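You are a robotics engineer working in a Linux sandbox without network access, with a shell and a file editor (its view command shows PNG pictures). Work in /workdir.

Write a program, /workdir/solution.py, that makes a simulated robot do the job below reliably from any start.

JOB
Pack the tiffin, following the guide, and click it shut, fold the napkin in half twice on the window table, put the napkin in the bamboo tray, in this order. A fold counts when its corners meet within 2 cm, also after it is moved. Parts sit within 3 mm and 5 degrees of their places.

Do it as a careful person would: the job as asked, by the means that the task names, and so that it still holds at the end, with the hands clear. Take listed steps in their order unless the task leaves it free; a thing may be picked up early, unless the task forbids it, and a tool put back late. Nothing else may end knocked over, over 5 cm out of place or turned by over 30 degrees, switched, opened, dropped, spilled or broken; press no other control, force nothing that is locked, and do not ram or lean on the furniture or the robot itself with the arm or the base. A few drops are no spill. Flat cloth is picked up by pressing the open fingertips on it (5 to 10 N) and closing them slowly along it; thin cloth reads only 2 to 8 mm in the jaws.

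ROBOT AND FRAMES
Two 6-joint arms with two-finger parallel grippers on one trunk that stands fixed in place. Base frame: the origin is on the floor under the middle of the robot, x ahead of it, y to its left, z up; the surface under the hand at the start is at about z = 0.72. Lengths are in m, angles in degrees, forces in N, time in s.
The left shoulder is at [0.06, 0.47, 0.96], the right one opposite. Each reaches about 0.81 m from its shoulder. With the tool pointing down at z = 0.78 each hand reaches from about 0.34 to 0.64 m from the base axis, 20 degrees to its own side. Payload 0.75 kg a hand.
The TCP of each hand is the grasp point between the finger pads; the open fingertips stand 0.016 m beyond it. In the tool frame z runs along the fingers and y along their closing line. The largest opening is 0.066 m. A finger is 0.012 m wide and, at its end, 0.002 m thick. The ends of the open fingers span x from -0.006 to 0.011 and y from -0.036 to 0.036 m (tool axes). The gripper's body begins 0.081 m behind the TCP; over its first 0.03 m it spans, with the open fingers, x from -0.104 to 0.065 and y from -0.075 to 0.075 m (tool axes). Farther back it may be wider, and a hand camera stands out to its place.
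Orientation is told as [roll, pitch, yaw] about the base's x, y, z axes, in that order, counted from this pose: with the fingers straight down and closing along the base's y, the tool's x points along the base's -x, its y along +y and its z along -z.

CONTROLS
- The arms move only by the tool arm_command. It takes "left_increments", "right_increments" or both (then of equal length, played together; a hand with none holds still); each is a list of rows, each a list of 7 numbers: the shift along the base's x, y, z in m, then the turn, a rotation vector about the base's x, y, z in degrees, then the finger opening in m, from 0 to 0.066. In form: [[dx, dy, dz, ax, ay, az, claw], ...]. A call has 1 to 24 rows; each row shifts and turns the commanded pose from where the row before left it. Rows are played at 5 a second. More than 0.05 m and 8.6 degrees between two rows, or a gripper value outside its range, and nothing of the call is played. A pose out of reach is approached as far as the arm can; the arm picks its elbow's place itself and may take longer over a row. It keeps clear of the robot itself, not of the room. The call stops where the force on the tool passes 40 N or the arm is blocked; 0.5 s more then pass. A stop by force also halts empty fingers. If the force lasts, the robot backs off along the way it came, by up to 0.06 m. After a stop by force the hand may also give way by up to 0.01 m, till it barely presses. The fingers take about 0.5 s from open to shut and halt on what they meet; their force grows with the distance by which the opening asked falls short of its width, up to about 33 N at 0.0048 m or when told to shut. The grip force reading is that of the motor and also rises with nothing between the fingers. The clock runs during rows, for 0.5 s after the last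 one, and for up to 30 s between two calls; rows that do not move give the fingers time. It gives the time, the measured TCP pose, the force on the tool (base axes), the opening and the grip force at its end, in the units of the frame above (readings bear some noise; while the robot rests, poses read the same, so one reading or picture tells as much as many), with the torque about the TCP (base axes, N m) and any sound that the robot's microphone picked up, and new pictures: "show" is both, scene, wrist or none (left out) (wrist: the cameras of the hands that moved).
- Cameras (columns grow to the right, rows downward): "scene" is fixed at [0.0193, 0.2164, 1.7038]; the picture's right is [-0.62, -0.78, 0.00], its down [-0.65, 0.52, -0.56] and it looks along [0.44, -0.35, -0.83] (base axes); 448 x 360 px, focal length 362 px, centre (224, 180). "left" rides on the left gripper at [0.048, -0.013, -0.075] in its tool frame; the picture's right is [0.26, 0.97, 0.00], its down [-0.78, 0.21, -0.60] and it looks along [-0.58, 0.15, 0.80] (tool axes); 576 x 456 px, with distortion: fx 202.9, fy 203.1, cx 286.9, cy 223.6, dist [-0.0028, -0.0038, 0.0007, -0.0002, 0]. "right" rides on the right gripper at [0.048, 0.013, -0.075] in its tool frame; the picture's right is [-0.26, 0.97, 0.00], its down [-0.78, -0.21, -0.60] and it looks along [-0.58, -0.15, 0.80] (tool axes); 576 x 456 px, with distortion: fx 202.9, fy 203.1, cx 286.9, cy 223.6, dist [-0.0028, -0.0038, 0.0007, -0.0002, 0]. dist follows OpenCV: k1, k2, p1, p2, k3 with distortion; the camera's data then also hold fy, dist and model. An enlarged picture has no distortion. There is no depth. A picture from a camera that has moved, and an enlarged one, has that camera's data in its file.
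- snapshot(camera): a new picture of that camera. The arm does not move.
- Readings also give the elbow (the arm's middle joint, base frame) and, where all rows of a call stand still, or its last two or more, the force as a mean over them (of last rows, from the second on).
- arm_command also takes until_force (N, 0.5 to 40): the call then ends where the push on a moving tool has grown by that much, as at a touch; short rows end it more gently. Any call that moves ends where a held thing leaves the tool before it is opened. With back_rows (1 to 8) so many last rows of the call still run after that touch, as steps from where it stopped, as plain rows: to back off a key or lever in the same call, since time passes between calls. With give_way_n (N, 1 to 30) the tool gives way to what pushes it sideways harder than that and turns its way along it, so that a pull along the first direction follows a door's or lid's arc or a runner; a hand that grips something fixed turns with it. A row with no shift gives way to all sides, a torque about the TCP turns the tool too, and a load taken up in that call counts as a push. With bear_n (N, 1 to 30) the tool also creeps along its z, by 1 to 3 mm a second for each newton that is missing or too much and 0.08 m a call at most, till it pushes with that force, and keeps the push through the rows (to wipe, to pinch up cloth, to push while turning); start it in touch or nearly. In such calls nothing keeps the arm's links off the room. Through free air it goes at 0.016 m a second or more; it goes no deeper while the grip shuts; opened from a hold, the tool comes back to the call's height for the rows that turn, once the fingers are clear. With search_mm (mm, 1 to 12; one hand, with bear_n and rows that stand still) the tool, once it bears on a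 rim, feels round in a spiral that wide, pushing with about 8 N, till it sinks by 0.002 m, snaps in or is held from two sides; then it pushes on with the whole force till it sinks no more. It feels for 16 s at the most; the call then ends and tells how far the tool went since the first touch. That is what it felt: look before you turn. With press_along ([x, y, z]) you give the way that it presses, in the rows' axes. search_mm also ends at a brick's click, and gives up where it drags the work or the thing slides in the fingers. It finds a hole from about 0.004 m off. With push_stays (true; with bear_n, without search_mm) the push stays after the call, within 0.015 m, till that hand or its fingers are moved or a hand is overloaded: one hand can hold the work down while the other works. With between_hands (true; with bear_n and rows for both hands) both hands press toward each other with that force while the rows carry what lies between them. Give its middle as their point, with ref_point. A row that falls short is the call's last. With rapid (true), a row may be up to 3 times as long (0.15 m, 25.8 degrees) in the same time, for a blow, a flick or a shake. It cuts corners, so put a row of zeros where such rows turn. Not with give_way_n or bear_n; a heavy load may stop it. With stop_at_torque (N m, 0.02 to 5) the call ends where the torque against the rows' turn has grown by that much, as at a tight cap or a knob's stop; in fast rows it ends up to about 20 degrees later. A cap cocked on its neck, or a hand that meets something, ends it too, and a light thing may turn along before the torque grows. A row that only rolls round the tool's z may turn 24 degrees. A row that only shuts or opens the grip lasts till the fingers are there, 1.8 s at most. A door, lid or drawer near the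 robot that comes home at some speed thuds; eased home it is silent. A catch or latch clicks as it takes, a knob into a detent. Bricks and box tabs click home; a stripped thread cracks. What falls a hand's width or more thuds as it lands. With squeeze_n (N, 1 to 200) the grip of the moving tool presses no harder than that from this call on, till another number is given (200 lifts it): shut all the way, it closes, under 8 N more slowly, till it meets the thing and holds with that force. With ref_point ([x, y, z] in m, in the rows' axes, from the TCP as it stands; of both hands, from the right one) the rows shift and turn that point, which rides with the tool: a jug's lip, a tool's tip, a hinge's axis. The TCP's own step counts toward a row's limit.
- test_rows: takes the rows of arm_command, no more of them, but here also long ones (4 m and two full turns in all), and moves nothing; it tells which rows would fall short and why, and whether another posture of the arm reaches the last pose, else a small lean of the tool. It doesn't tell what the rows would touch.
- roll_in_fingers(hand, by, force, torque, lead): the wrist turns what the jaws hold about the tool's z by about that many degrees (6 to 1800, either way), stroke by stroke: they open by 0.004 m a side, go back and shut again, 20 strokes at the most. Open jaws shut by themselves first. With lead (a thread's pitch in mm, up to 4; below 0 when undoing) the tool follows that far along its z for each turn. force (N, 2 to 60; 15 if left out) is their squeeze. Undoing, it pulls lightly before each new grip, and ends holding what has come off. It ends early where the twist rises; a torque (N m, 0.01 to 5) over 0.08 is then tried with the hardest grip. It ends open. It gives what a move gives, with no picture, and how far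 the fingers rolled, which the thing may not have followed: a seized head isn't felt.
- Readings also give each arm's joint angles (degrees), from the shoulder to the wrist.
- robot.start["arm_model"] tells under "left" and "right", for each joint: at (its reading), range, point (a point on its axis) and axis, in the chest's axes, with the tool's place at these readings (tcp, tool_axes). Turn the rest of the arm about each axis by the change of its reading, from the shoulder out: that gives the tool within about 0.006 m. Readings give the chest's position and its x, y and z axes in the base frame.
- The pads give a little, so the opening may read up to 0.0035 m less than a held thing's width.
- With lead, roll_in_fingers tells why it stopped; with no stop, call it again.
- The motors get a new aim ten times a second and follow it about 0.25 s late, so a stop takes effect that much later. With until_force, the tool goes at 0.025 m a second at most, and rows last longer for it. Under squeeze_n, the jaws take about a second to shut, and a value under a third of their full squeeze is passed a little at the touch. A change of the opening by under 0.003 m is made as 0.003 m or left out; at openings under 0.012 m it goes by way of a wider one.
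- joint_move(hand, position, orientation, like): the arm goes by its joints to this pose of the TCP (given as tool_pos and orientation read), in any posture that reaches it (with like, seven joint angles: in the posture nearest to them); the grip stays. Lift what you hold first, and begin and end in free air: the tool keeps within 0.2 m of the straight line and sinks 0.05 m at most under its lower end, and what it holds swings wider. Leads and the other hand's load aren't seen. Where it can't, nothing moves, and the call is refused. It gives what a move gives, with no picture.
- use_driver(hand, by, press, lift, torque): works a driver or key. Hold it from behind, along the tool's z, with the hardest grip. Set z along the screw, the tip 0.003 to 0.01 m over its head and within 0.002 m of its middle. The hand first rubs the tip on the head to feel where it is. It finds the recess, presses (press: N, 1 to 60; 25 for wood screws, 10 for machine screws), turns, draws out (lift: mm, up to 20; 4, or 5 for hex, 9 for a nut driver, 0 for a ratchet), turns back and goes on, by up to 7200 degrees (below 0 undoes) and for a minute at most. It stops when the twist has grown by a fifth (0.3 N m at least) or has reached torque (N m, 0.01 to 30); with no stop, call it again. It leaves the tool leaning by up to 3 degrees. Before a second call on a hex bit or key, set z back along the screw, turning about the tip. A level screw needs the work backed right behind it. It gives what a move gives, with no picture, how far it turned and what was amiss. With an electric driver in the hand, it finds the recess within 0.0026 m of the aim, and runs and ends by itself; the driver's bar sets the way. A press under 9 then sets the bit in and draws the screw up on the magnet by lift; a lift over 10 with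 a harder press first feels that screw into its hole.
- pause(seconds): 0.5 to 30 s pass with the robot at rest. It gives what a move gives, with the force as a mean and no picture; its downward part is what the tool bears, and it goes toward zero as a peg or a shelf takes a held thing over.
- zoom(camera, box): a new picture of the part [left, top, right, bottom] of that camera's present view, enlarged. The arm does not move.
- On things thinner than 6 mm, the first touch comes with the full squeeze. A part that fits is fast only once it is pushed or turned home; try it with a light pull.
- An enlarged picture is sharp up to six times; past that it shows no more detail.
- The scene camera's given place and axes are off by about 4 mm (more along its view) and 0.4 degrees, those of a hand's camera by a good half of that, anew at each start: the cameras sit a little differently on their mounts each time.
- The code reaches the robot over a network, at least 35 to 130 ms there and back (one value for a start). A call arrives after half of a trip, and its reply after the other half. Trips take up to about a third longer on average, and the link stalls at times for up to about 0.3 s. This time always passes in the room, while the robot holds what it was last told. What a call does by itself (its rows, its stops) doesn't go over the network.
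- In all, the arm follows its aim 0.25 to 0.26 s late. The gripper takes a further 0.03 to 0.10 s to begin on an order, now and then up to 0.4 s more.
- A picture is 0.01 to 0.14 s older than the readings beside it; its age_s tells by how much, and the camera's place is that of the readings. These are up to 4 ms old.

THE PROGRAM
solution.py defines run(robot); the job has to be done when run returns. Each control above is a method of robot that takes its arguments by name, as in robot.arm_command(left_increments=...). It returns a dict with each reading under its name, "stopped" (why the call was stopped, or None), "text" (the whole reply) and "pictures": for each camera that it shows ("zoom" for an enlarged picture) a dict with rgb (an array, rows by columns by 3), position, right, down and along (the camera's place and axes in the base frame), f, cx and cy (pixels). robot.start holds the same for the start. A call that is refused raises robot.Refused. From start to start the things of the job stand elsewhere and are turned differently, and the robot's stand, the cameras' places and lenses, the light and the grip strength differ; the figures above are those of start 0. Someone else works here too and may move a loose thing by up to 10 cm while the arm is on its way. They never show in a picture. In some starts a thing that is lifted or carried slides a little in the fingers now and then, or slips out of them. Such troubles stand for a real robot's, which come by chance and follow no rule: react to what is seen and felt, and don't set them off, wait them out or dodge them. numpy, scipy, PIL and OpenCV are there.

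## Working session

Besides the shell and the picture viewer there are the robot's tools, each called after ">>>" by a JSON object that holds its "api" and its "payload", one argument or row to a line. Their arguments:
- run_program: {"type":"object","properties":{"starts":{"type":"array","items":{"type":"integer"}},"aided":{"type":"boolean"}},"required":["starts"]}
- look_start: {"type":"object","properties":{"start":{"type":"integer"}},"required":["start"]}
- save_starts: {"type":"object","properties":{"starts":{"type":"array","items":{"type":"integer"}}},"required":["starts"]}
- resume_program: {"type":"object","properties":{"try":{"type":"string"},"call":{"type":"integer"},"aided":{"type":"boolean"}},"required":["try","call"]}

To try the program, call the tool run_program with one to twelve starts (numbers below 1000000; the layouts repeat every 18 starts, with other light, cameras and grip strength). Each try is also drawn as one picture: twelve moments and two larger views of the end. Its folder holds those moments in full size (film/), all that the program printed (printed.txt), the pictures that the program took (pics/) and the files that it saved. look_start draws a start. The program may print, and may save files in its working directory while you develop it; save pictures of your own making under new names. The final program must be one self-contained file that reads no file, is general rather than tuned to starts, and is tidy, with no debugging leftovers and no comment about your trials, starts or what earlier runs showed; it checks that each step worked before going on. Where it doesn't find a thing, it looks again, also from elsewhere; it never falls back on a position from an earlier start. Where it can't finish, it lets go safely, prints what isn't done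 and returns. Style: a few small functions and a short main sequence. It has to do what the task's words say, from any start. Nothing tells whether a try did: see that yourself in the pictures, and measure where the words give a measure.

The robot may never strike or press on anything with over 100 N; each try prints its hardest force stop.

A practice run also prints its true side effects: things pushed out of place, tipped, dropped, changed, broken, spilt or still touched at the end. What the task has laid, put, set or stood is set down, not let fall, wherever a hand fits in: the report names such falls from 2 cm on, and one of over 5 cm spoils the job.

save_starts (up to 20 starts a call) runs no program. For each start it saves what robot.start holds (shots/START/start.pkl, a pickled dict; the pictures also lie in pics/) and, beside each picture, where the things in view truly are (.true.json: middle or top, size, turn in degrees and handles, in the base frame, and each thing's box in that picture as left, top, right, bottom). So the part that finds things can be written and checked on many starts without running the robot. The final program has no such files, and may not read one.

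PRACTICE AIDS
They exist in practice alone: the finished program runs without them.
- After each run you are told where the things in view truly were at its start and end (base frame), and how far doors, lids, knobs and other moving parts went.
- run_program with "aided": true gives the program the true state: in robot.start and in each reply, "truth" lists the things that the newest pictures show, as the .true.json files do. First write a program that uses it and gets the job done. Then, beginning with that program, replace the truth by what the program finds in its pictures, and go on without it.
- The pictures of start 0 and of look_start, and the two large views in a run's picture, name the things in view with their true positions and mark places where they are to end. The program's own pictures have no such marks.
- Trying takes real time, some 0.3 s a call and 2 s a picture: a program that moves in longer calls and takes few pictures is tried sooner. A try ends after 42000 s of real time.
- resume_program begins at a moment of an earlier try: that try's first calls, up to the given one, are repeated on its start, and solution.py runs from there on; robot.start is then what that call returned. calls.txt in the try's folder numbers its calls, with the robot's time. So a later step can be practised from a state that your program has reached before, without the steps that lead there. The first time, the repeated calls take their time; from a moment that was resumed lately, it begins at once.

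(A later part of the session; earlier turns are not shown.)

```bash
cd /workdir && python3 - <<'E'
s=open('src/70_napkin.py').read()
s=s.replace("def overhang(arm, box, near):","def overhang(arm, box, near, length):").replace("heading(slant) + OVERHANG * out","heading(slant) + length * out")
a=s.index("def pinch_corner"); b=s.index("def draw_back")
s=s[:a]+'''def pinch_faces(arm, spot, way):
    """Take all layers that overhang the table by their faces, with the fingertips at spot, and stand the hand up over the table."""
    def pose(ahead, height, lean=1.3):
        return tip_pose(spot + ahead * heading(way) + height * UP, hand_pose(way + np.pi / 2, lean, way))

    arm.opening = 0.06
    arm.move(*pose(-0.06, 0.07))
    arm.move(*pose(-0.05, 0), within=0.002)
    arm.move(*pose(0, 0.001), step=0.008, within=0.0015)
    arm.grip(0.012, 6, squeeze_n=200)
    arm.grip(0.0)
    arm.grip(0.0)
    DEBUG("face", arm)
    if arm.width < 0.0005:
        raise Mishap("the napkin's corner is not in the fingers")
    sweep({arm: [pose(0.022 * share, 0.005, 1.3 - share) for share in (0, 0.5, 1)]}, 0.01)


'''+s[b:]
s=s.replace('''    corner, way = overhang(left, box, near)
    pinch_corner(left, corner, way)''','''    corner, way = overhang(left, box, near, OVERHANG)
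    pinch_faces(left, beside(corner, way, STUB, INSET), way)''')
s=s.replace('''    corner, way = overhang(left, box, near)
    pinch_corner(left, beside(corner, way, 0.001, DEEPER), way)''','''    corner, way = overhang(left, box, near, OVERHANG + DEEPER)
    pinch_faces(left, beside(corner, way, STUB + DEEPER, INSET + DEEPER), way)''')
open('src/70_napkin.py','w').write(s)
open('t61.py','w').write('''def run(robot):
    d=resumed(robot,open('/workdir/from.txt').read().strip()); L,R=d.L,d.R; d.stage=3
    try:
        bench=Bench(R,d.board); bench.things=[d.thing(d.true('bamboo tray')[0])]
        view=d.look(L); globals()['overhang']=lambda *a:find_corner(view,at(L.tip,TABLE_Z),D(-87),-1)
        stow_napkin(L,bench,None,0)
    except Trouble as e: print('TROUBLE',e)
''')
E
cat t_common.py t_h.py t55.py > t.py; ./build.sh t.py; DRY=1 Y=.28 python3 dry.py 10 | grep -v "hands [012]" | grep "near\|face\|TROU\|ok"; cat t_common.py t_h.py t61.py > t.py; ./build.sh t.py
```

```text
face l [397,283,721] q[ -4  57 114  87  75 -81] l74 r [309,-330,951] q[ 29 -10 120   0  71  57] l0 
face l [391,283,722] q[ -4  56 116  87  75 -82] l74 r [309,-330,951] q[ 29 -10 120   0  71  57] l0 
dry ok 288.20000000000016 159
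```

>>> {"api": "resume_program", "payload": {
  "try": "140_start3",
  "call": 249,
  "aided": true
}}

```text
start 3: the program ran to its end; ended at 433 s after 51 calls; force stops 0; side effects: none; picture: runs/141_start3/film.png
truly, at the start (base frame, m): yellow rice tin middle [0.53, -0.465, 0.752], turned -90.0 degrees; roti roll middle [0.294, -0.465, 0.739], turned 0.0 degrees; roti roll middle [0.354, -0.465, 0.739], turned 0.0 degrees; roti roll middle [0.426, -0.442, 0.739], turned 148.0 degrees; laddoo sweet middle [0.501, -0.255, 0.747], turned -90.0 degrees; laddoo sweet middle [0.501, -0.33, 0.747], turned -90.0 degrees; laddoo sweet middle [0.593, -0.206, 0.747], turned 36.0 degrees; laddoo sweet middle [0.569, -0.33, 0.747], turned -90.0 degrees; red tiffin tin middle [0.335, -0.602, 0.752], turned -90.0 degrees; green tiffin tin middle [0.42, -0.728, 0.755], turned -90.0 degrees; tiffin lid middle [0.52, -0.615, 0.744], turned -90.0 degrees; napkin middle [0.433, 0.092, 0.72], its own corners [[0.309, 0.237, 0.721], [0.288, -0.022, 0.721], [0.55, -0.046, 0.721], [0.571, 0.213, 0.722]], 100% lying open; window table top [0.605, -0.45, 0.72], turned -90.0 degrees; tray top [0.367, -0.265, 0.733], turned -88.0 degrees; bamboo tray middle [0.367, -0.265, 0.739], turned -88.0 degrees; blue board middle [0.435, -0.49, 0.724], turned -90.0 degrees
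truly, at the end (base frame, m): yellow rice tin middle [0.53, -0.465, 0.752], turned -90.0 degrees; roti roll middle [0.294, -0.465, 0.739], turned 0.0 degrees; roti roll middle [0.354, -0.465, 0.739], turned 0.0 degrees; roti roll middle [0.426, -0.442, 0.739], turned 148.0 degrees; laddoo sweet middle [0.501, -0.255, 0.747], turned -90.0 degrees; laddoo sweet middle [0.501, -0.33, 0.747], turned -90.0 degrees; laddoo sweet middle [0.593, -0.206, 0.747], turned 35.0 degrees; laddoo sweet middle [0.569, -0.33, 0.747], turned -90.0 degrees; red tiffin tin middle [0.335, -0.602, 0.752], turned -90.0 degrees; green tiffin tin middle [0.42, -0.728, 0.755], turned -90.0 degrees; tiffin lid middle [0.52, -0.615, 0.744], turned -90.0 degrees; napkin middle [0.356, -0.267, 0.738], its own corners [[0.297, -0.2, 0.734], [0.358, -0.22, 0.733], [0.303, -0.205, 0.734], [0.305, -0.195, 0.734]], 27% lying open; window table top [0.605, -0.45, 0.72], turned -90.0 degrees; tray top [0.367, -0.265, 0.733], turned -88.0 degrees; bamboo tray middle [0.367, -0.265, 0.739], turned -88.0 degrees; blue board middle [0.435, -0.49, 0.724], turned -90.0 degrees
{} face 3.3 M14 before M13 passed 3.0 M12 laid M67 TRAY [[14,33,0],[18,25,0]] MAX 64 [-11,-2,-1] 0.27 t=433
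```

```bash
cd /workdir && cat > lp.py <<'E'
"""lp.py RUN pattern:idx,idx ... -> v/a.png (pictures by camera and index)"""
import cv2,numpy as np,glob,sys
I=[]
for a in sys.argv[2:]:
    k,idx=a.split(':'); F=sorted(glob.glob(f'runs/{sys.argv[1]}/pics/*{k}.png'),key=lambda f:int(f.split('/')[-1].split('_')[0]))
    for i in idx.split(','):
        im=cv2.imread(F[int(i)]); I.append(im[0:340,60:520] if im.shape[1]==576 and k!='zoom' else cv2.resize(im,(460,340)))
n=min(3,len(I)); cv2.imwrite('v/a.png',np.vstack([np.hstack((I+[I[0]*0]*n)[n*i:n*i+n]) for i in range((len(I)+n-1)//n)]))
E
grep "snapshot" runs/141_start3/calls.txt | cut -d' ' -f1 | tail -9| tr '\n' ' '; python3 lp.py 141_start3 right:0,1,2,3,4 zoom:-1
```

```text
250 251 265 277 283 289 293 298 299 
```

View /workdir/v/a.png

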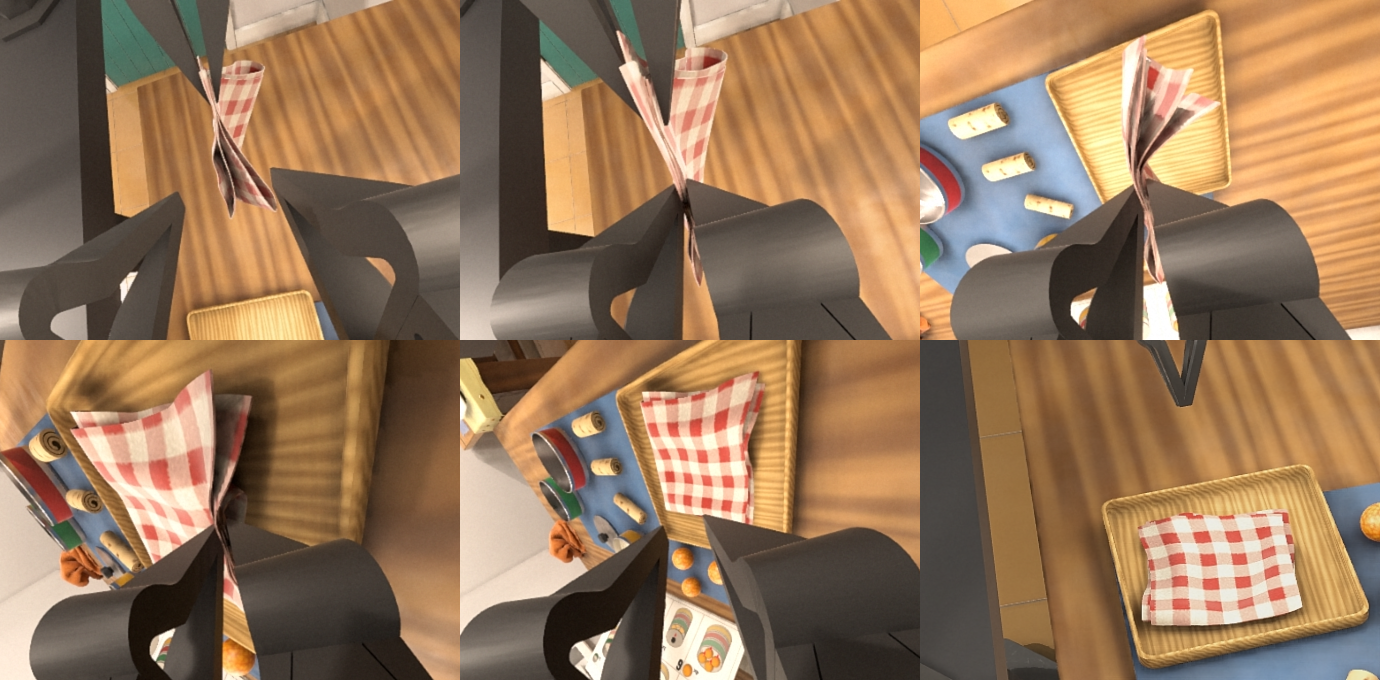

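```bash
cd /workdir; python3 - <<'E'
s=open('src/70_napkin.py').read()
s=s.replace("np.array([0.40, 0.0, 0.94]), 0.008, 0.026, 0.015","np.array([0.40, 0.0, 0.94]), 0.008, 0.010, 0.022")
s=s.replace("left.tip + BESIDE * down + 0.002 * inward","left.tip + BESIDE * down - 0.013 * inward")
s=s.replace("STUB + DEEPER, INSET + DEEPER)","STUB + DEEPER, 0.036)")
s=s.replace("((-0.16, 0.18, 0), (-0.15, 0.127, 0.2), (-0.1, 0.087, 0.5), (-0.06, 0.057, 0.7), (-0.02, 0.037, 0.7), (0.02, 0.02, 0.7), (0.04, 0.009, 0.7))","((-0.16, 0.18, 0), (-0.15, 0.127, 0), (-0.1, 0.087, 0.1), (-0.06, 0.057, 0.2), (-0.02, 0.037, 0.3), (0.025, 0.012, 0.4), (0.04, 0.009, 0.7))")
open('src/70_napkin.py','w').write(s)
E
cat t_common.py t_h.py t61.py > t.py; ./build.sh t.py
```

```text
(no output)
```

>>> {"api": "resume_program", "payload": {
  "try": "140_start3",
  "call": 249,
  "aided": true
}}

```text
start 3: the program ran to its end; ended at 431 s after 44 calls; force stops 0; side effects: none; picture: runs/142_start3/film.png
truly, at the start (base frame, m): yellow rice tin middle [0.53, -0.465, 0.752], turned -90.0 degrees; roti roll middle [0.294, -0.465, 0.739], turned 0.0 degrees; roti roll middle [0.354, -0.465, 0.739], turned 0.0 degrees; roti roll middle [0.426, -0.442, 0.739], turned 148.0 degrees; laddoo sweet middle [0.501, -0.255, 0.747], turned -90.0 degrees; laddoo sweet middle [0.501, -0.33, 0.747], turned -90.0 degrees; laddoo sweet middle [0.593, -0.206, 0.747], turned 36.0 degrees; laddoo sweet middle [0.569, -0.33, 0.747], turned -90.0 degrees; red tiffin tin middle [0.335, -0.602, 0.752], turned -90.0 degrees; green tiffin tin middle [0.42, -0.728, 0.755], turned -90.0 degrees; tiffin lid middle [0.52, -0.615, 0.744], turned -90.0 degrees; napkin middle [0.433, 0.092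, 0.72], its own corners [[0.309, 0.237, 0.721], [0.288, -0.022, 0.721], [0.55, -0.046, 0.721], [0.571, 0.213, 0.722]], 100% lying open; window table top [0.605, -0.45, 0.72], turned -90.0 degrees; tray top [0.367, -0.265, 0.733], turned -88.0 degrees; bamboo tray middle [0.367, -0.265, 0.739], turned -88.0 degrees; blue board middle [0.435, -0.49, 0.724], turned -90.0 degrees
truly, at the end (base frame, m): yellow rice tin middle [0.53, -0.465, 0.752], turned -90.0 degrees; roti roll middle [0.294, -0.465, 0.739], turned 0.0 degrees; roti roll middle [0.354, -0.465, 0.739], turned 0.0 degrees; roti roll middle [0.426, -0.442, 0.739], turned 148.0 degrees; laddoo sweet middle [0.501, -0.255, 0.747], turned -90.0 degrees; laddoo sweet middle [0.501, -0.33, 0.747], turned -90.0 degrees; laddoo sweet middle [0.593, -0.206, 0.747], turned 35.0 degrees; laddoo sweet middle [0.569, -0.33, 0.747], turned -90.0 degrees; red tiffin tin middle [0.335, -0.602, 0.752], turned -90.0 degrees; green tiffin tin middle [0.42, -0.728, 0.755], turned -90.0 degrees; tiffin lid middle [0.52, -0.615, 0.744], turned -90.0 degrees; napkin middle [0.362, -0.265, 0.74], its own corners [[0.308, -0.201, 0.735], [0.314, -0.202, 0.733], [0.314, -0.201, 0.734], [0.315, -0.192, 0.735]], 25% lying open; window table top [0.605, -0.45, 0.72], turned -90.0 degrees; tray top [0.367, -0.265, 0.733], turned -88.0 degrees; bamboo tray middle [0.367, -0.265, 0.739], turned -88.0 degrees; blue board middle [0.435, -0.49, 0.724], turned -90.0 degrees
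{} face 3.3 M14 before M12 passed 3.0 M12 laid M13 TRAY [[1,6,1],[9,-1,1]] MAX 11 [-5,0,1] 0.25 t=431
```

```bash
cd /workdir; cp src/70_napkin.py old/70_napkin_K.py; ls -la runs/129_start*/state.pkl | awk '{print $5,$9}'; for s in 18 23 26; do python3 cm.py 129_start$s | grep -o "lface.*lfolded"; done
```

```text
38759035 runs/129_start11/state.pkl
30058854 runs/129_start14/state.pkl
39546977 runs/129_start18/state.pkl
40340778 runs/129_start23/state.pkl
39547381 runs/129_start26/state.pkl
38758893 runs/129_start3/state.pkl
38758893 runs/129_start5/state.pkl
27687414 runs/129_start7/state.pkl
lface 159r 176rraised 180l 183lset 187lup 199l 200lfolded
lface 160r 180rraised 184l 191lset 195lup 207l 208lfolded
lface 153r 172rraised 176l 183lset 187lup 200l 201lfolded
```

```bash
cd /workdir && W=345 python3 vc.py 129_start18:180,183,187,200 129_start23:184,191,195,208 129_start26:176,183,187,201; grep -h -o "far.*" runs/129_start{18,23,26}/printed.txt; grep -h "F2" runs/129_start{18,23,26}/printed.txt
```

```text
far as the arm can: row 1 (row 1: joint 2 at its end (1 is at the shoul']
far [438,179] -56 moved [-2,-2] b19 set [[-23,12,13],[-20,7,17]] up [[-4,8,7],[25,-5,0]] 
far as the arm can: row 1 (row 1: joint 2 at its end (1 is at the shoul']
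far [435,180] -55 moved [1,4] b20 set [[-21,3,10],[-19,-4,15]] up [[-3,-7,16],[15,-16,6]] 
far as the arm can: row 1 (row 1: joint 2 at its end (1 is at the shoul']
far [431,166] -69 moved [-2,-2] b19 set [[-20,16,18],[-17,11,19]] up [[2,9,0],[5,5,1]] 
  F2 [[18,7,2],[34,-5,-1]] MAX 37 seen [34,2]
  F2 [[8,-9,8],[18,-16,0]] MAX 24 seen [14,1]
  F2 [[1,10,0],[5,5,1]] MAX 10 seen [-4,14]
```

View /workdir/v/a.png

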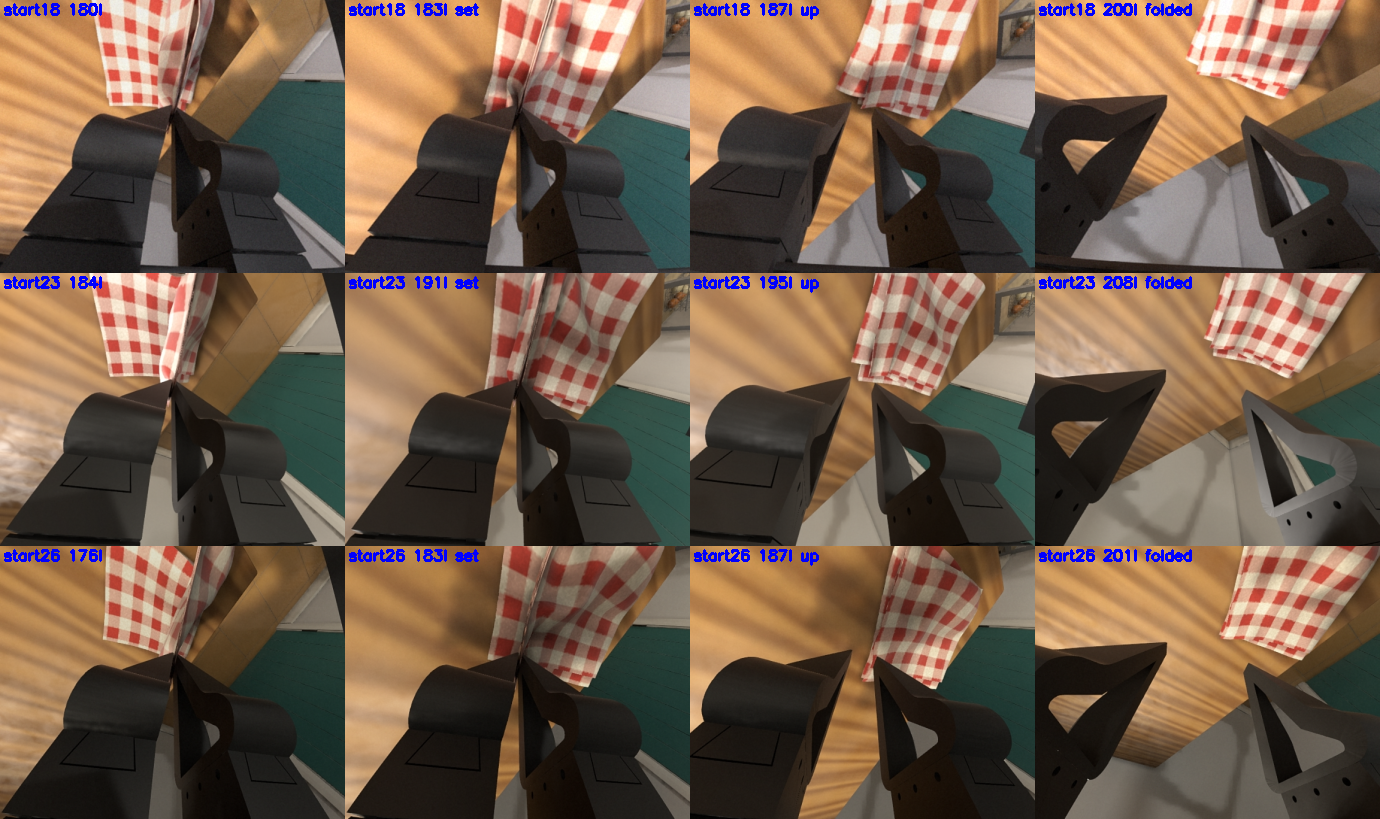

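```bash
cd /workdir && for s in 3 5 11 26 18 23 7; do echo "== $s"; grep -v "^  !!" runs/129_start$s/printed.txt | sed 's/  !! t=[0-9.]* \[.\(left\|right\) hand[^(]*(row [0-9]*: \([a-z0-9 ]*\).*/ !\1 \2/' | tr '\n' ' ' | grep -o "F1.*seen\|F1.*MISHAP"; done; W=345 python3 vc.py 129_start18:159,176 129_start23:160,180 129_start26:153,172 129_start3:152,174
```

```text
== 3
F1 [[1,-4],[-2,0]] box [131,260] table 299 0.0 9 slid [-9,4] face 2.2 back [[-3,-4],[0,0]] end 8  !right joint 2 at its end  w1.9 Rw 1.5 far [440,166] -67 moved [0,-13] b19 set [[-32,16,14],[-30,13,15]] up [[-13,9,13],[-2,6,11]]    F2 [[4,-2,0],[8,2,-1]] MAX 9 seen
== 5
F1 [[0,0],[0,5]] box [132,260] table 301 1.0 17 slid [-9,3] face 1.9 back [[-1,0],[2,6]] end 0  !right joint 2 at its end  w8.2 Rw 8.2 far [425,163] -68 moved [-3,-3] b19 set [[-21,14,16],[-19,12,18]] up [[3,11,2],[5,9,2]]    F2 [[4,11,2],[6,9,2]] MAX 14 seen
== 11
F1 [[0,-2],[-2,2]] box [132,261] table 295 0.0 19 slid [-5,7] face 2.4 back [[-6,-3],[-1,3]] end 6  !right joint 2 at its end  w2.2 Rw 2.2 far [437,190] -56 moved [-1,0] b19 set [[-22,11,12],[-17,8,17]] up [[5,4,8],[16,-1,-1]]    F2 [[11,5,5],[18,2,-1]] MAX 19 seen
== 26
F1 [[3,-1],[-1,0]] box [131,259] table 297 0.0 20 slid [-5,5] face 2.0 back [[0,-2],[1,0]] end 2  !right joint 2 at its end  w1.8 Rw 1.8 far [431,166] -69 moved [-2,-2] b19 set [[-20,16,18],[-17,11,19]] up [[2,9,0],[5,5,1]]    F2 [[1,10,0],[5,5,1]] MAX 10 seen
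== 18
F1 [[-4,-8],[-4,10]] box [132,269] table 298 0.0 16 slid [2,3] face 2.0 back [[-8,-4],[1,11]] end 9  !right joint 2 at its end  w2.0 Rw 2.0 far [438,179] -56 moved [-2,-2] b19 set [[-23,12,13],[-20,7,17]] up [[-4,8,7],[25,-5,0]]    F2 [[18,7,2],[34,-5,-1]] MAX 37 seen
== 23
F1 [[-3,-8],[-4,3]] box [131,259] table 302 0.5 17 slid [-1,4] face 2.0 back [[-7,-6],[-2,3]] end 6  !right joint 2 at its end  w2.0 Rw 2.0 far [435,180] -55 moved [1,4] b20 set [[-21,3,10],[-19,-4,15]] up [[-3,-7,16],[15,-16,6]]    F2 [[8,-9,8],[18,-16,0]] MAX 24 seen
== 7
F1 [[-2,-5],[-3,3]] box [131,260] table 298 0.0 9 slid [-9,5] face 1.9 back [[-3,-1],[-1,4]] end 7  !right joint 2 at its end  w0.0 end 5 w0.0 end 13 w0.0 MISHAP
```

View /workdir/v/a.png

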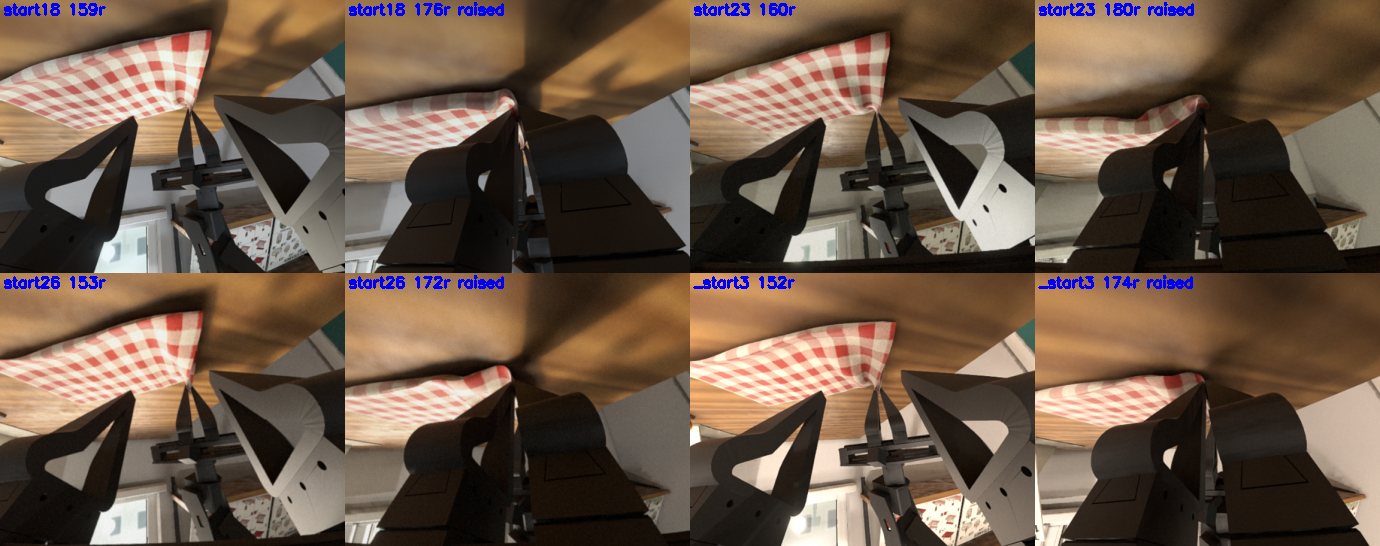

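```bash
cd /workdir && cat > t62.py <<'E'
UPS=((0,.04,.1),(-.05,.1,.4),(-.1,.17,.6),(-.08,.125,.4),(-.06,.1,.2)); TW=-.15; DR=-.4; DOWNS=((-.03,.05),(-.006,.02)); SEE=(2,3,4)
def run(robot):
    d=resumed(robot,open('/workdir/from.txt').read().strip()); left,right=L,R=d.L,d.R; m=lambda v:str((np.array(v)*1e3).round().astype(int).tolist()).replace(' ',''); d.order=([0,3],[1,2]); d.stage=2
    def through(*places):
        sweep({arm:[hem_poses(left,right,at(point,TABLE_Z+height),way,lean)[arm] for point,height,lean in places] for arm in (left,right)},0.015)
    def see(tag):
        if not DRY: d.scene(at(L.tip,.78)-.04*X,.13); d.look(L); print(tag,'c1',m(corners(d)[1,:2]),end=' ')
        print('L',m(L.tip),'R',m(R.tip),np.degrees(R.q).round() if DRY else '')
    try:
        start=L.tip; way=SECOND_WAY
        for k,(a,h,l) in enumerate(UPS):
            through((start+a*heading(SECOND_WAY+DR),h,l)); way=SECOND_WAY+TW
            if k in SEE: see(k)
        if DRY: return
        far,way=find_corner(look(L),at(mine(d,corners(d)[1]),TABLE_Z),way,1); DEBUG("far",far,way)
        spot=beside(far,way,-SHORT,INSET-WIDE)
        through(*[(spot+a*heading(way),h,BACK) for a,h in DOWNS])
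        settle(hem_poses(left,right,spot+SET_Z*UP,way,BACK),0.002); DEBUG("set",left,way)
        slip_out((left,right),way); DEBUG("up",left,way)
    except Trouble as e: print('TROUBLE',e)
E
echo "[dict()]" > var.txt; cat t_common.py t_h.py t62.py > t.py; ./build.sh t.py
```

```text
(no output)
```

>>> {"api": "resume_program", "payload": {
  "try": "129_start18",
  "call": 176,
  "aided": true
}}

```text
start 18: the program ran to its end; ended at 276 s after 14 calls; force stops 0; side effects: tf napkin is still touched; picture: runs/143_start18/film.png
truly, at the start (base frame, m): yellow rice tin middle [0.53, -0.465, 0.752], turned -90.0 degrees; roti roll middle [0.294, -0.465, 0.739], turned 0.0 degrees; roti roll middle [0.437, -0.562, 0.739], turned -176.0 degrees; roti roll middle [0.414, -0.465, 0.739], turned 0.0 degrees; laddoo sweet middle [0.501, -0.255, 0.747], turned -90.0 degrees; laddoo sweet middle [0.496, -0.31, 0.747], turned 172.0 degrees; laddoo sweet middle [0.563, -0.206, 0.747], turned -82.0 degrees; laddoo sweet middle [0.587, -0.339, 0.747], turned 156.0 degrees; red tiffin tin middle [0.335, -0.602, 0.752], turned -90.0 degrees; green tiffin tin middle [0.42, -0.728, 0.755], turned -90.0 degrees; tiffin lid middle [0.52, -0.615, 0.744], turned -90.0 degrees; napkin middle [0.421, 0.065, 0.72], its own corners [[0.334, 0.235, 0.721], [0.253, -0.012, 0.721], [0.502, -0.097, 0.721], [0.582, 0.15, 0.722]], 100% lying open; tray top [0.367, -0.292, 0.733], turned -90.0 degrees; bamboo tray middle [0.367, -0.292, 0.739], turned -90.0 degrees; blue board middle [0.435, -0.49, 0.724], turned -90.0 degrees
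truly, at the end (base frame, m): yellow rice tin middle [0.53, -0.465, 0.752], turned -90.0 degrees; roti roll middle [0.294, -0.465, 0.739], turned 0.0 degrees; roti roll middle [0.437, -0.562, 0.739], turned -176.0 degrees; roti roll middle [0.414, -0.465, 0.739], turned 0.0 degrees; laddoo sweet middle [0.501, -0.255, 0.747], turned -90.0 degrees; laddoo sweet middle [0.496, -0.31, 0.747], turned 172.0 degrees; laddoo sweet middle [0.563, -0.206, 0.747], turned -82.0 degrees; laddoo sweet middle [0.587, -0.339, 0.747], turned 156.0 degrees; red tiffin tin middle [0.335, -0.602, 0.752], turned -90.0 degrees; green tiffin tin middle [0.42, -0.728, 0.755], turned -90.0 degrees; tiffin lid middle [0.52, -0.615, 0.744], turned -90.0 degrees; napkin middle [0.365, 0.202, 0.754], its own corners [[0.417, 0.23, 0.829], [0.461, 0.184, 0.721], [0.467, 0.193, 0.722], [0.415, 0.227, 0.833]], 27% lying open; tray top [0.367, -0.292, 0.733], turned -90.0 degrees
{} 2 c1 [466,170] L [400,264,888] R [315,235,882] 
3 c1 [462,178] L [401,246,848] R [314,215,848] 
4 c1 [461,184] L [402,225,821] R [315,197,836] 
TROUBLE the napkin's edge is not in sight
```

```bash
cd /workdir && python3 lp.py 143_start18 zoom:0,1,2 left:-4,-3,-2
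```

```text
(no output)
```

View /workdir/v/a.png

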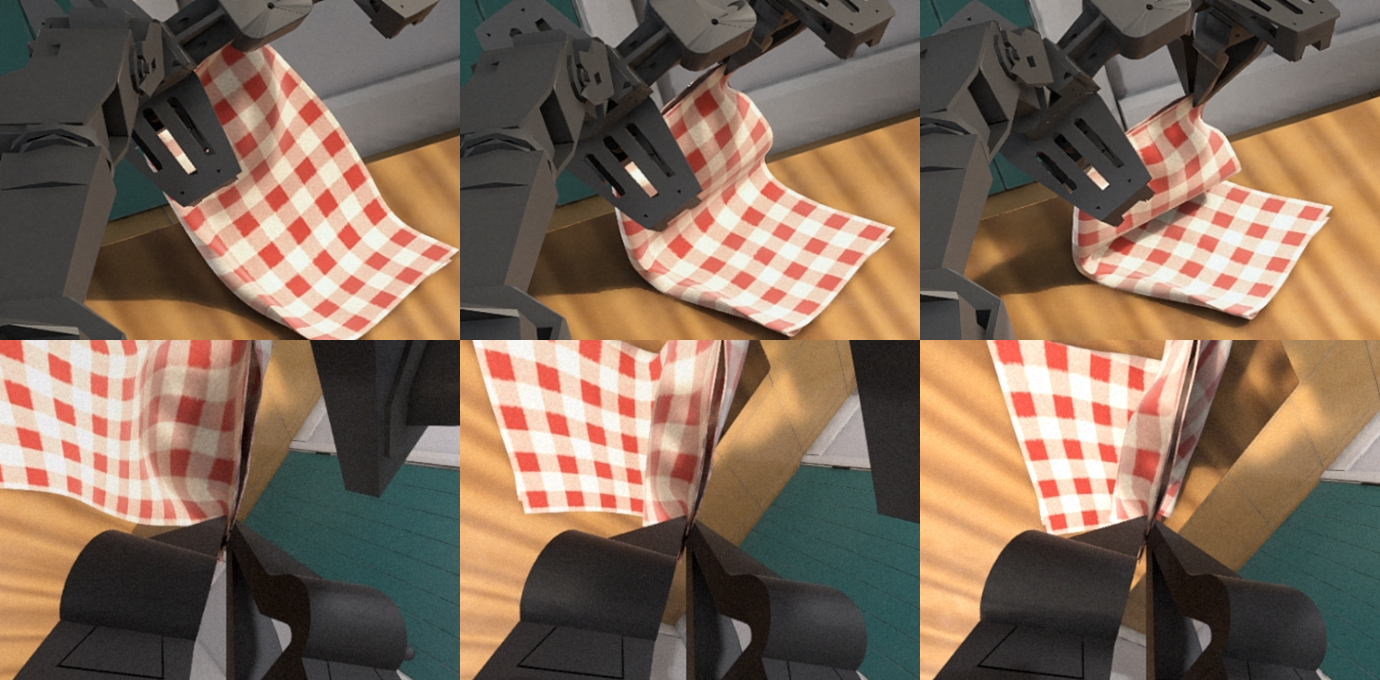

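```bash
cd /workdir; sed -i 's/heading(way + np.pi \/ 2) + 0.003 \* UP, rots\[1\]/heading(way + np.pi \/ 2) + min(0.003, max(-SAG, 0.003 - 0.2 * (tip[2] - 0.735))) * UP, rots[1]/; s/^APART, SET_Z/SAG = 0.008\nAPART, SET_Z/' src/70_napkin.py; echo "[dict(TW=0,SAG=.01,DR=-.3,UPS=((0,.04,.1),(-.05,.1,.4),(-.1,.155,.6),(-.11,.13,.5),(-.08,.11,.3),(-.055,.09,.2)),SEE=(2,3,5))]" > var.txt; cat t_common.py t_h.py t62.py > t.py; ./build.sh t.py
```

```text
(no output)
```

>>> {"api": "resume_program", "payload": {
  "try": "129_start18",
  "call": 176,
  "aided": true
}}

```text
start 18: the program ran to its end; ended at 277 s after 15 calls; force stops 0; side effects: tf napkin is still touched; picture: runs/144_start18/film.png
truly, at the start (base frame, m): yellow rice tin middle [0.53, -0.465, 0.752], turned -90.0 degrees; roti roll middle [0.294, -0.465, 0.739], turned 0.0 degrees; roti roll middle [0.437, -0.562, 0.739], turned -176.0 degrees; roti roll middle [0.414, -0.465, 0.739], turned 0.0 degrees; laddoo sweet middle [0.501, -0.255, 0.747], turned -90.0 degrees; laddoo sweet middle [0.496, -0.31, 0.747], turned 172.0 degrees; laddoo sweet middle [0.563, -0.206, 0.747], turned -82.0 degrees; laddoo sweet middle [0.587, -0.339, 0.747], turned 156.0 degrees; red tiffin tin middle [0.335, -0.602, 0.752], turned -90.0 degrees; green tiffin tin middle [0.42, -0.728, 0.755], turned -90.0 degrees; tiffin lid middle [0.52, -0.615, 0.744], turned -90.0 degrees; napkin middle [0.421, 0.065, 0.72], its own corners [[0.334, 0.235, 0.721], [0.253, -0.012, 0.721], [0.502, -0.097, 0.721], [0.582, 0.15, 0.722]], 100% lying open; tray top [0.367, -0.292, 0.733], turned -90.0 degrees; bamboo tray middle [0.367, -0.292, 0.739], turned -90.0 degrees; blue board middle [0.435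, -0.49, 0.724], turned -90.0 degrees
truly, at the end (base frame, m): yellow rice tin middle [0.53, -0.465, 0.752], turned -90.0 degrees; roti roll middle [0.294, -0.465, 0.739], turned 0.0 degrees; roti roll middle [0.437, -0.562, 0.739], turned -176.0 degrees; roti roll middle [0.414, -0.465, 0.739], turned 0.0 degrees; laddoo sweet middle [0.501, -0.255, 0.747], turned -90.0 degrees; laddoo sweet middle [0.496, -0.31, 0.747], turned 172.0 degrees; laddoo sweet middle [0.563, -0.206, 0.747], turned -82.0 degrees; laddoo sweet middle [0.587, -0.339, 0.747], turned 156.0 degrees; red tiffin tin middle [0.335, -0.602, 0.752], turned -90.0 degrees; green tiffin tin middle [0.42, -0.728, 0.755], turned -90.0 degrees; tiffin lid middle [0.52, -0.615, 0.744], turned -90.0 degrees; napkin middle [0.374, 0.189, 0.747], its own corners [[0.408, 0.224, 0.82], [0.47, 0.16, 0.721], [0.477, 0.167, 0.722], [0.407, 0.22, 0.825]], 28% lying open; tray top [0.367, -0.292, 0.733], turned -90.0 degrees
{'TW': 0, 'SAG': 0.01, 'DR': -0.3, 'UPS': ((0, 0.04, 0.1), (-0.05, 0.1, 0.4), (-0.1, 0.155, 0.6), (-0.11, 0.13, 0.5), (-0.08, 0.11, 0.3), (-0.055, 0.09, 0.2)), 'SEE': (2, 3, 5)} 2 c1 [469,160] L [389,264,876] R [312,223,873] 
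3 c1 [470,159] L [385,272,853] R [308,230,842] 
5 c1 [470,160] L [395,216,814] R [317,175,801] 
TROUBLE the napkin's edge is not in sight
```

```bash
cd /workdir && python3 lp.py 144_start18 zoom:0,1,2 left:-3,-2,-1
```

```text
(no output)
```

View /workdir/v/a.png

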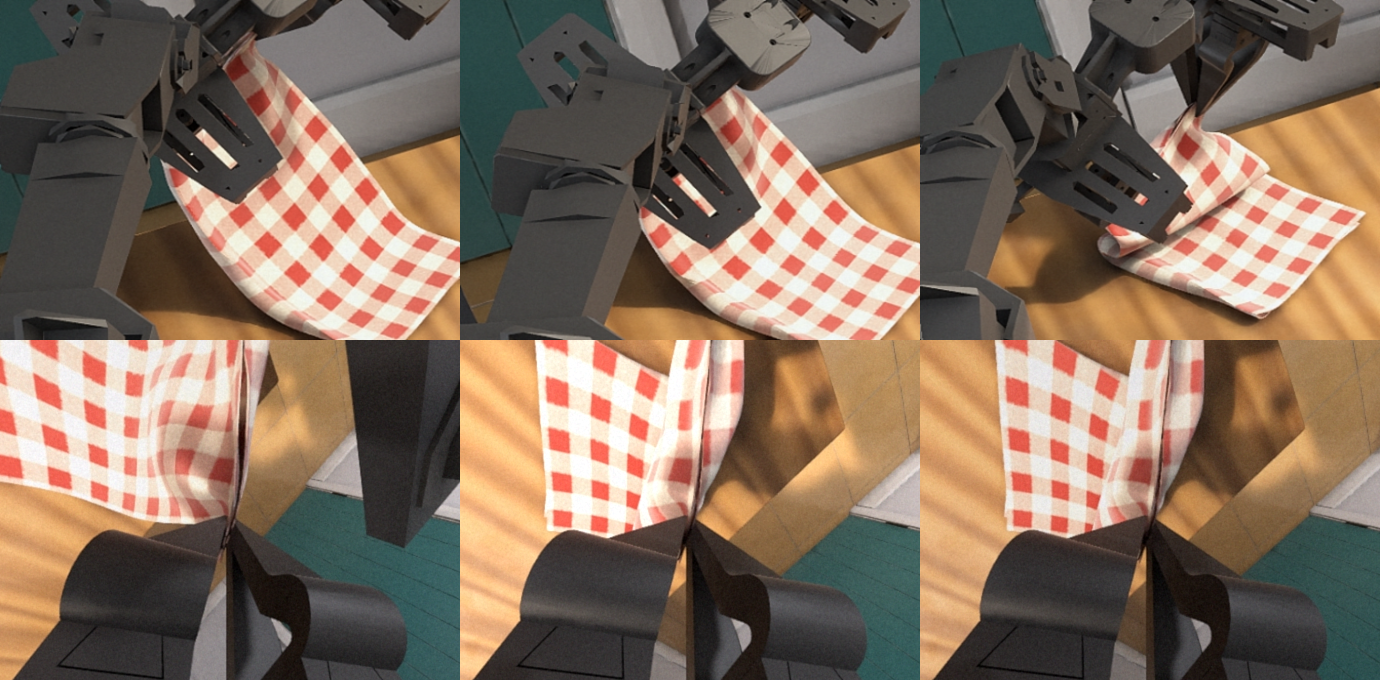

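```bash
cd /workdir; echo "[dict(TW=0,SAG=.005,DR=-.4,UPS=((0,.04,.1),(-.05,.1,.4),(-.1,.155,.6),(-.12,.125,.6),(-.12,.095,.6),(-.1,.11,.4),(-.08,.112,.2)),DOWNS=((-.048,.098),(-.023,.07),(-.008,.04)),SEE=(4,6))]" > var.txt; sed -i 's/print(V,end=. .); //' t_h.py; cat t_common.py t_h.py t62.py > t.py; ./build.sh t.py
```

```text
(no output)
```

>>> {"api": "resume_program", "payload": {
  "try": "129_start18",
  "call": 176,
  "aided": true
}}

```text
start 18: the program ran to its end; ended at 274 s after 5 calls; force stops 0; side effects: tf napkin is still touched; picture: runs/145_start18/film.png
truly, at the start (base frame, m): yellow rice tin middle [0.53, -0.465, 0.752], turned -90.0 degrees; roti roll middle [0.294, -0.465, 0.739], turned 0.0 degrees; roti roll middle [0.437, -0.562, 0.739], turned -176.0 degrees; roti roll middle [0.414, -0.465, 0.739], turned 0.0 degrees; laddoo sweet middle [0.501, -0.255, 0.747], turned -90.0 degrees; laddoo sweet middle [0.496, -0.31, 0.747], turned 172.0 degrees; laddoo sweet middle [0.563, -0.206, 0.747], turned -82.0 degrees; laddoo sweet middle [0.587, -0.339, 0.747], turned 156.0 degrees; red tiffin tin middle [0.335, -0.602, 0.752], turned -90.0 degrees; green tiffin tin middle [0.42, -0.728, 0.755], turned -90.0 degrees; tiffin lid middle [0.52, -0.615, 0.744], turned -90.0 degrees; napkin middle [0.421, 0.065, 0.72], its own corners [[0.334, 0.235, 0.721], [0.253, -0.012, 0.721], [0.502, -0.097, 0.721], [0.582, 0.15, 0.722]], 100% lying open; tray top [0.367, -0.292, 0.733], turned -90.0 degrees; bamboo tray middle [0.367, -0.292, 0.739], turned -90.0 degrees; blue board middle [0.435, -0.49, 0.724], turned -90.0 degrees
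truly, at the end (base frame, m): yellow rice tin middle [0.53, -0.465, 0.752], turned -90.0 degrees; roti roll middle [0.294, -0.465, 0.739], turned 0.0 degrees; roti roll middle [0.437, -0.562, 0.739], turned -176.0 degrees; roti roll middle [0.414, -0.465, 0.739], turned 0.0 degrees; laddoo sweet middle [0.501, -0.255, 0.747], turned -90.0 degrees; laddoo sweet middle [0.496, -0.31, 0.747], turned 172.0 degrees; laddoo sweet middle [0.563, -0.206, 0.747], turned -82.0 degrees; laddoo sweet middle [0.587, -0.339, 0.747], turned 156.0 degrees; red tiffin tin middle [0.335, -0.602, 0.752], turned -90.0 degrees; green tiffin tin middle [0.42, -0.728, 0.755], turned -90.0 degrees; tiffin lid middle [0.52, -0.615, 0.744], turned -90.0 degrees; napkin middle [0.373, 0.218, 0.763], its own corners [[0.41, 0.289, 0.855], [0.469, 0.155, 0.721], [0.477, 0.162, 0.722], [0.41, 0.285, 0.857]], 33% lying open; tray top [0.367, -0.292, 0.733], turned -90.0 degrees
TROUBLE the right arm cannot reach [0.317 0.231 0.823]
```

```bash
cd /workdir && python3 lp.py 145_start18 zoom:0,1 left:-4,-3,-2,-1
```

```text
Traceback (most recent call last):
  File "/workdir/lp.py", line 7, in <module>
    im=cv2.imread(F[int(i)]); I.append(im[0:340,60:520] if im.shape[1]==576 and k!='zoom' else cv2.resize(im,(460,340)))
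                  ~^^^^^^^^
IndexError: list index out of range
```

View /workdir/v/a.png

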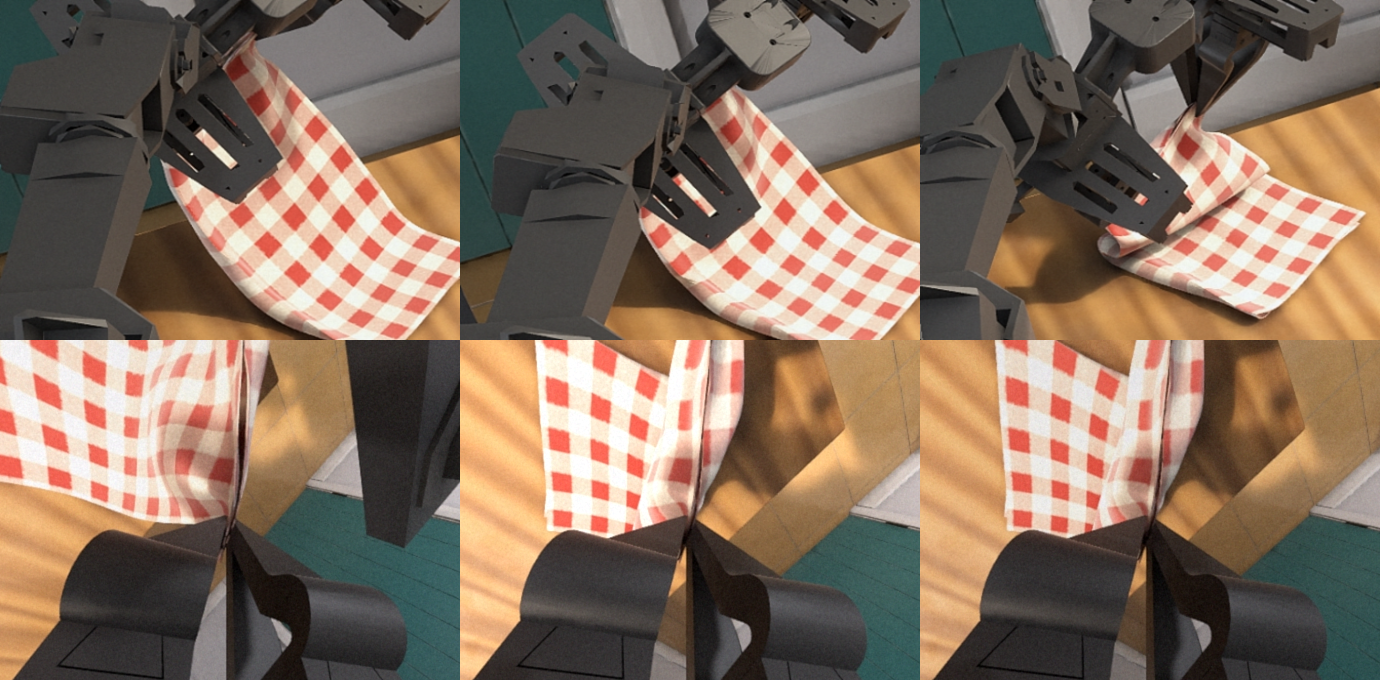

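```bash
cd /workdir && cat > an17.py <<'E'
import pickle,numpy as np
from lib import *
np.set_printoptions(suppress=True,precision=3,linewidth=200)
class Rb: start=pickle.load(open('shots/3/start.pkl','rb'))
L,R=Arm(Rb,'left'),Arm(Rb,'right'); way=np.radians(-60)
def ok(A,tip,rot,m,e):
    q=A.posture(*tip_pose(tip,rot),margin=m); return q is not None and q[2]>e
for m,e in((.1,.7),(.04,.45)):
  print('margin',m,e)
  for h in(0,.04,.08,.1,.12,.155):
    best=max((y,l) for y in np.arange(.05,.3,.005) for l in np.arange(0,1.3,.1) if ok(R,np.array([.31,y,.72+h]),leaning(-l,way)@hand_pose(way+np.pi/2,.52,way+np.pi/2),m,e)); print(' R h',h,np.round(best,3),end='')
  print()
  for l in(0,.15,.25,.36,.5):
    print(' L lean',l,[round(max(r for r in np.arange(.3,.7,.005) if ok(L,at(L.shoulder+r*heading(-.68),.72+h),leaning(-l,way)@hand_pose(way+np.pi/2,s,way+np.pi/2),m,e)),3) for h,s in((.007,-.27),(.007,0),(.1,-.27))],end='')
  print()
E
python3 an17.py
```

```text
margin 0.1 0.7
 R h 0 [0.18 0.8 ] R h 0.04 [0.205 0.9  ] R h 0.08 [0.23 1.  ] R h 0.1 [0.24 1.  ] R h 0.12 [0.245 1.1  ] R h 0.155 [0.26 1.2 ]
 L lean 0 [np.float64(0.55), np.float64(0.575), np.float64(0.555)] L lean 0.15 [np.float64(0.52), np.float64(0.545), np.float64(0.53)] L lean 0.25 [np.float64(0.5), np.float64(0.525), np.float64(0.51)] L lean 0.36 [np.float64(0.48), np.float64(0.5), np.float64(0.49)] L lean 0.5 [np.float64(0.45), np.float64(0.47), np.float64(0.47)]
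margin 0.04 0.45
 R h 0 [0.195 0.9  ] R h 0.04 [0.22 1.  ] R h 0.08 [0.24 1.1 ] R h 0.1 [0.25 1.1 ] R h 0.12 [0.255 1.2  ] R h 0.155 [0.27 1.2 ]
 L lean 0 [np.float64(0.56), np.float64(0.585), np.float64(0.57)] L lean 0.15 [np.float64(0.53), np.float64(0.555), np.float64(0.54)] L lean 0.25 [np.float64(0.51), np.float64(0.535), np.float64(0.525)] L lean 0.36 [np.float64(0.49), np.float64(0.51), np.float64(0.505)] L lean 0.5 [np.float64(0.46), np.float64(0.48), np.float64(0.48)]
```

```bash
cd /workdir && echo "[dict(TW=.08,SAG=0,DR=-.4,UPS=((0,.04,.1),(-.05,.1,.4),(-.1,.155,.7),(-.112,.125,.8),(-.11,.1,.8),(-.09,.11,.6),(-.07,.11,.35)),DOWNS=((-.048,.098),(-.023,.07),(-.008,.04)),SEE=(4,6))]" > var.txt
```

```text
(no output)
```

>>> {"api": "resume_program", "payload": {
  "try": "129_start18",
  "call": 176,
  "aided": true
}}

```text
start 18: the program ran to its end; ended at 278 s after 14 calls; force stops 0; side effects: tf napkin is still touched; picture: runs/146_start18/film.png
truly, at the start (base frame, m): yellow rice tin middle [0.53, -0.465, 0.752], turned -90.0 degrees; roti roll middle [0.294, -0.465, 0.739], turned 0.0 degrees; roti roll middle [0.437, -0.562, 0.739], turned -176.0 degrees; roti roll middle [0.414, -0.465, 0.739], turned 0.0 degrees; laddoo sweet middle [0.501, -0.255, 0.747], turned -90.0 degrees; laddoo sweet middle [0.496, -0.31, 0.747], turned 172.0 degrees; laddoo sweet middle [0.563, -0.206, 0.747], turned -82.0 degrees; laddoo sweet middle [0.587, -0.339, 0.747], turned 156.0 degrees; red tiffin tin middle [0.335, -0.602, 0.752], turned -90.0 degrees; green tiffin tin middle [0.42, -0.728, 0.755], turned -90.0 degrees; tiffin lid middle [0.52, -0.615, 0.744], turned -90.0 degrees; napkin middle [0.421, 0.065, 0.72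], its own corners [[0.334, 0.235, 0.721], [0.253, -0.012, 0.721], [0.502, -0.097, 0.721], [0.582, 0.15, 0.722]], 100% lying open; tray top [0.367, -0.292, 0.733], turned -90.0 degrees; bamboo tray middle [0.367, -0.292, 0.739], turned -90.0 degrees; blue board middle [0.435, -0.49, 0.724], turned -90.0 degrees
truly, at the end (base frame, m): yellow rice tin middle [0.53, -0.465, 0.752], turned -90.0 degrees; roti roll middle [0.294, -0.465, 0.739], turned 0.0 degrees; roti roll middle [0.437, -0.562, 0.739], turned -176.0 degrees; roti roll middle [0.414, -0.465, 0.739], turned 0.0 degrees; laddoo sweet middle [0.501, -0.255, 0.747], turned -90.0 degrees; laddoo sweet middle [0.496, -0.31, 0.747], turned 172.0 degrees; laddoo sweet middle [0.563, -0.206, 0.747], turned -82.0 degrees; laddoo sweet middle [0.587, -0.339, 0.747], turned 156.0 degrees; red tiffin tin middle [0.335, -0.602, 0.752], turned -90.0 degrees; green tiffin tin middle [0.42, -0.728, 0.755], turned -90.0 degrees; tiffin lid middle [0.52, -0.615, 0.744], turned -90.0 degrees; napkin middle [0.372, 0.192, 0.754], its own corners [[0.413, 0.242, 0.836], [0.469, 0.165, 0.721], [0.475, 0.174, 0.722], [0.412, 0.238, 0.839]], 28% lying open; tray top [0.367, -0.292, 0.733], turned -90.0 degrees
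4 c1 [468,159] L [395,276,822] R [323,224,821] 
6 c1 [469,165] L [399,235,829] R [325,185,829] 
TROUBLE the napkin's edge is not in sight
```

```bash
cd /workdir && python3 lp.py 146_start18 zoom:0,1 left:-1
```

```text
(no output)
```

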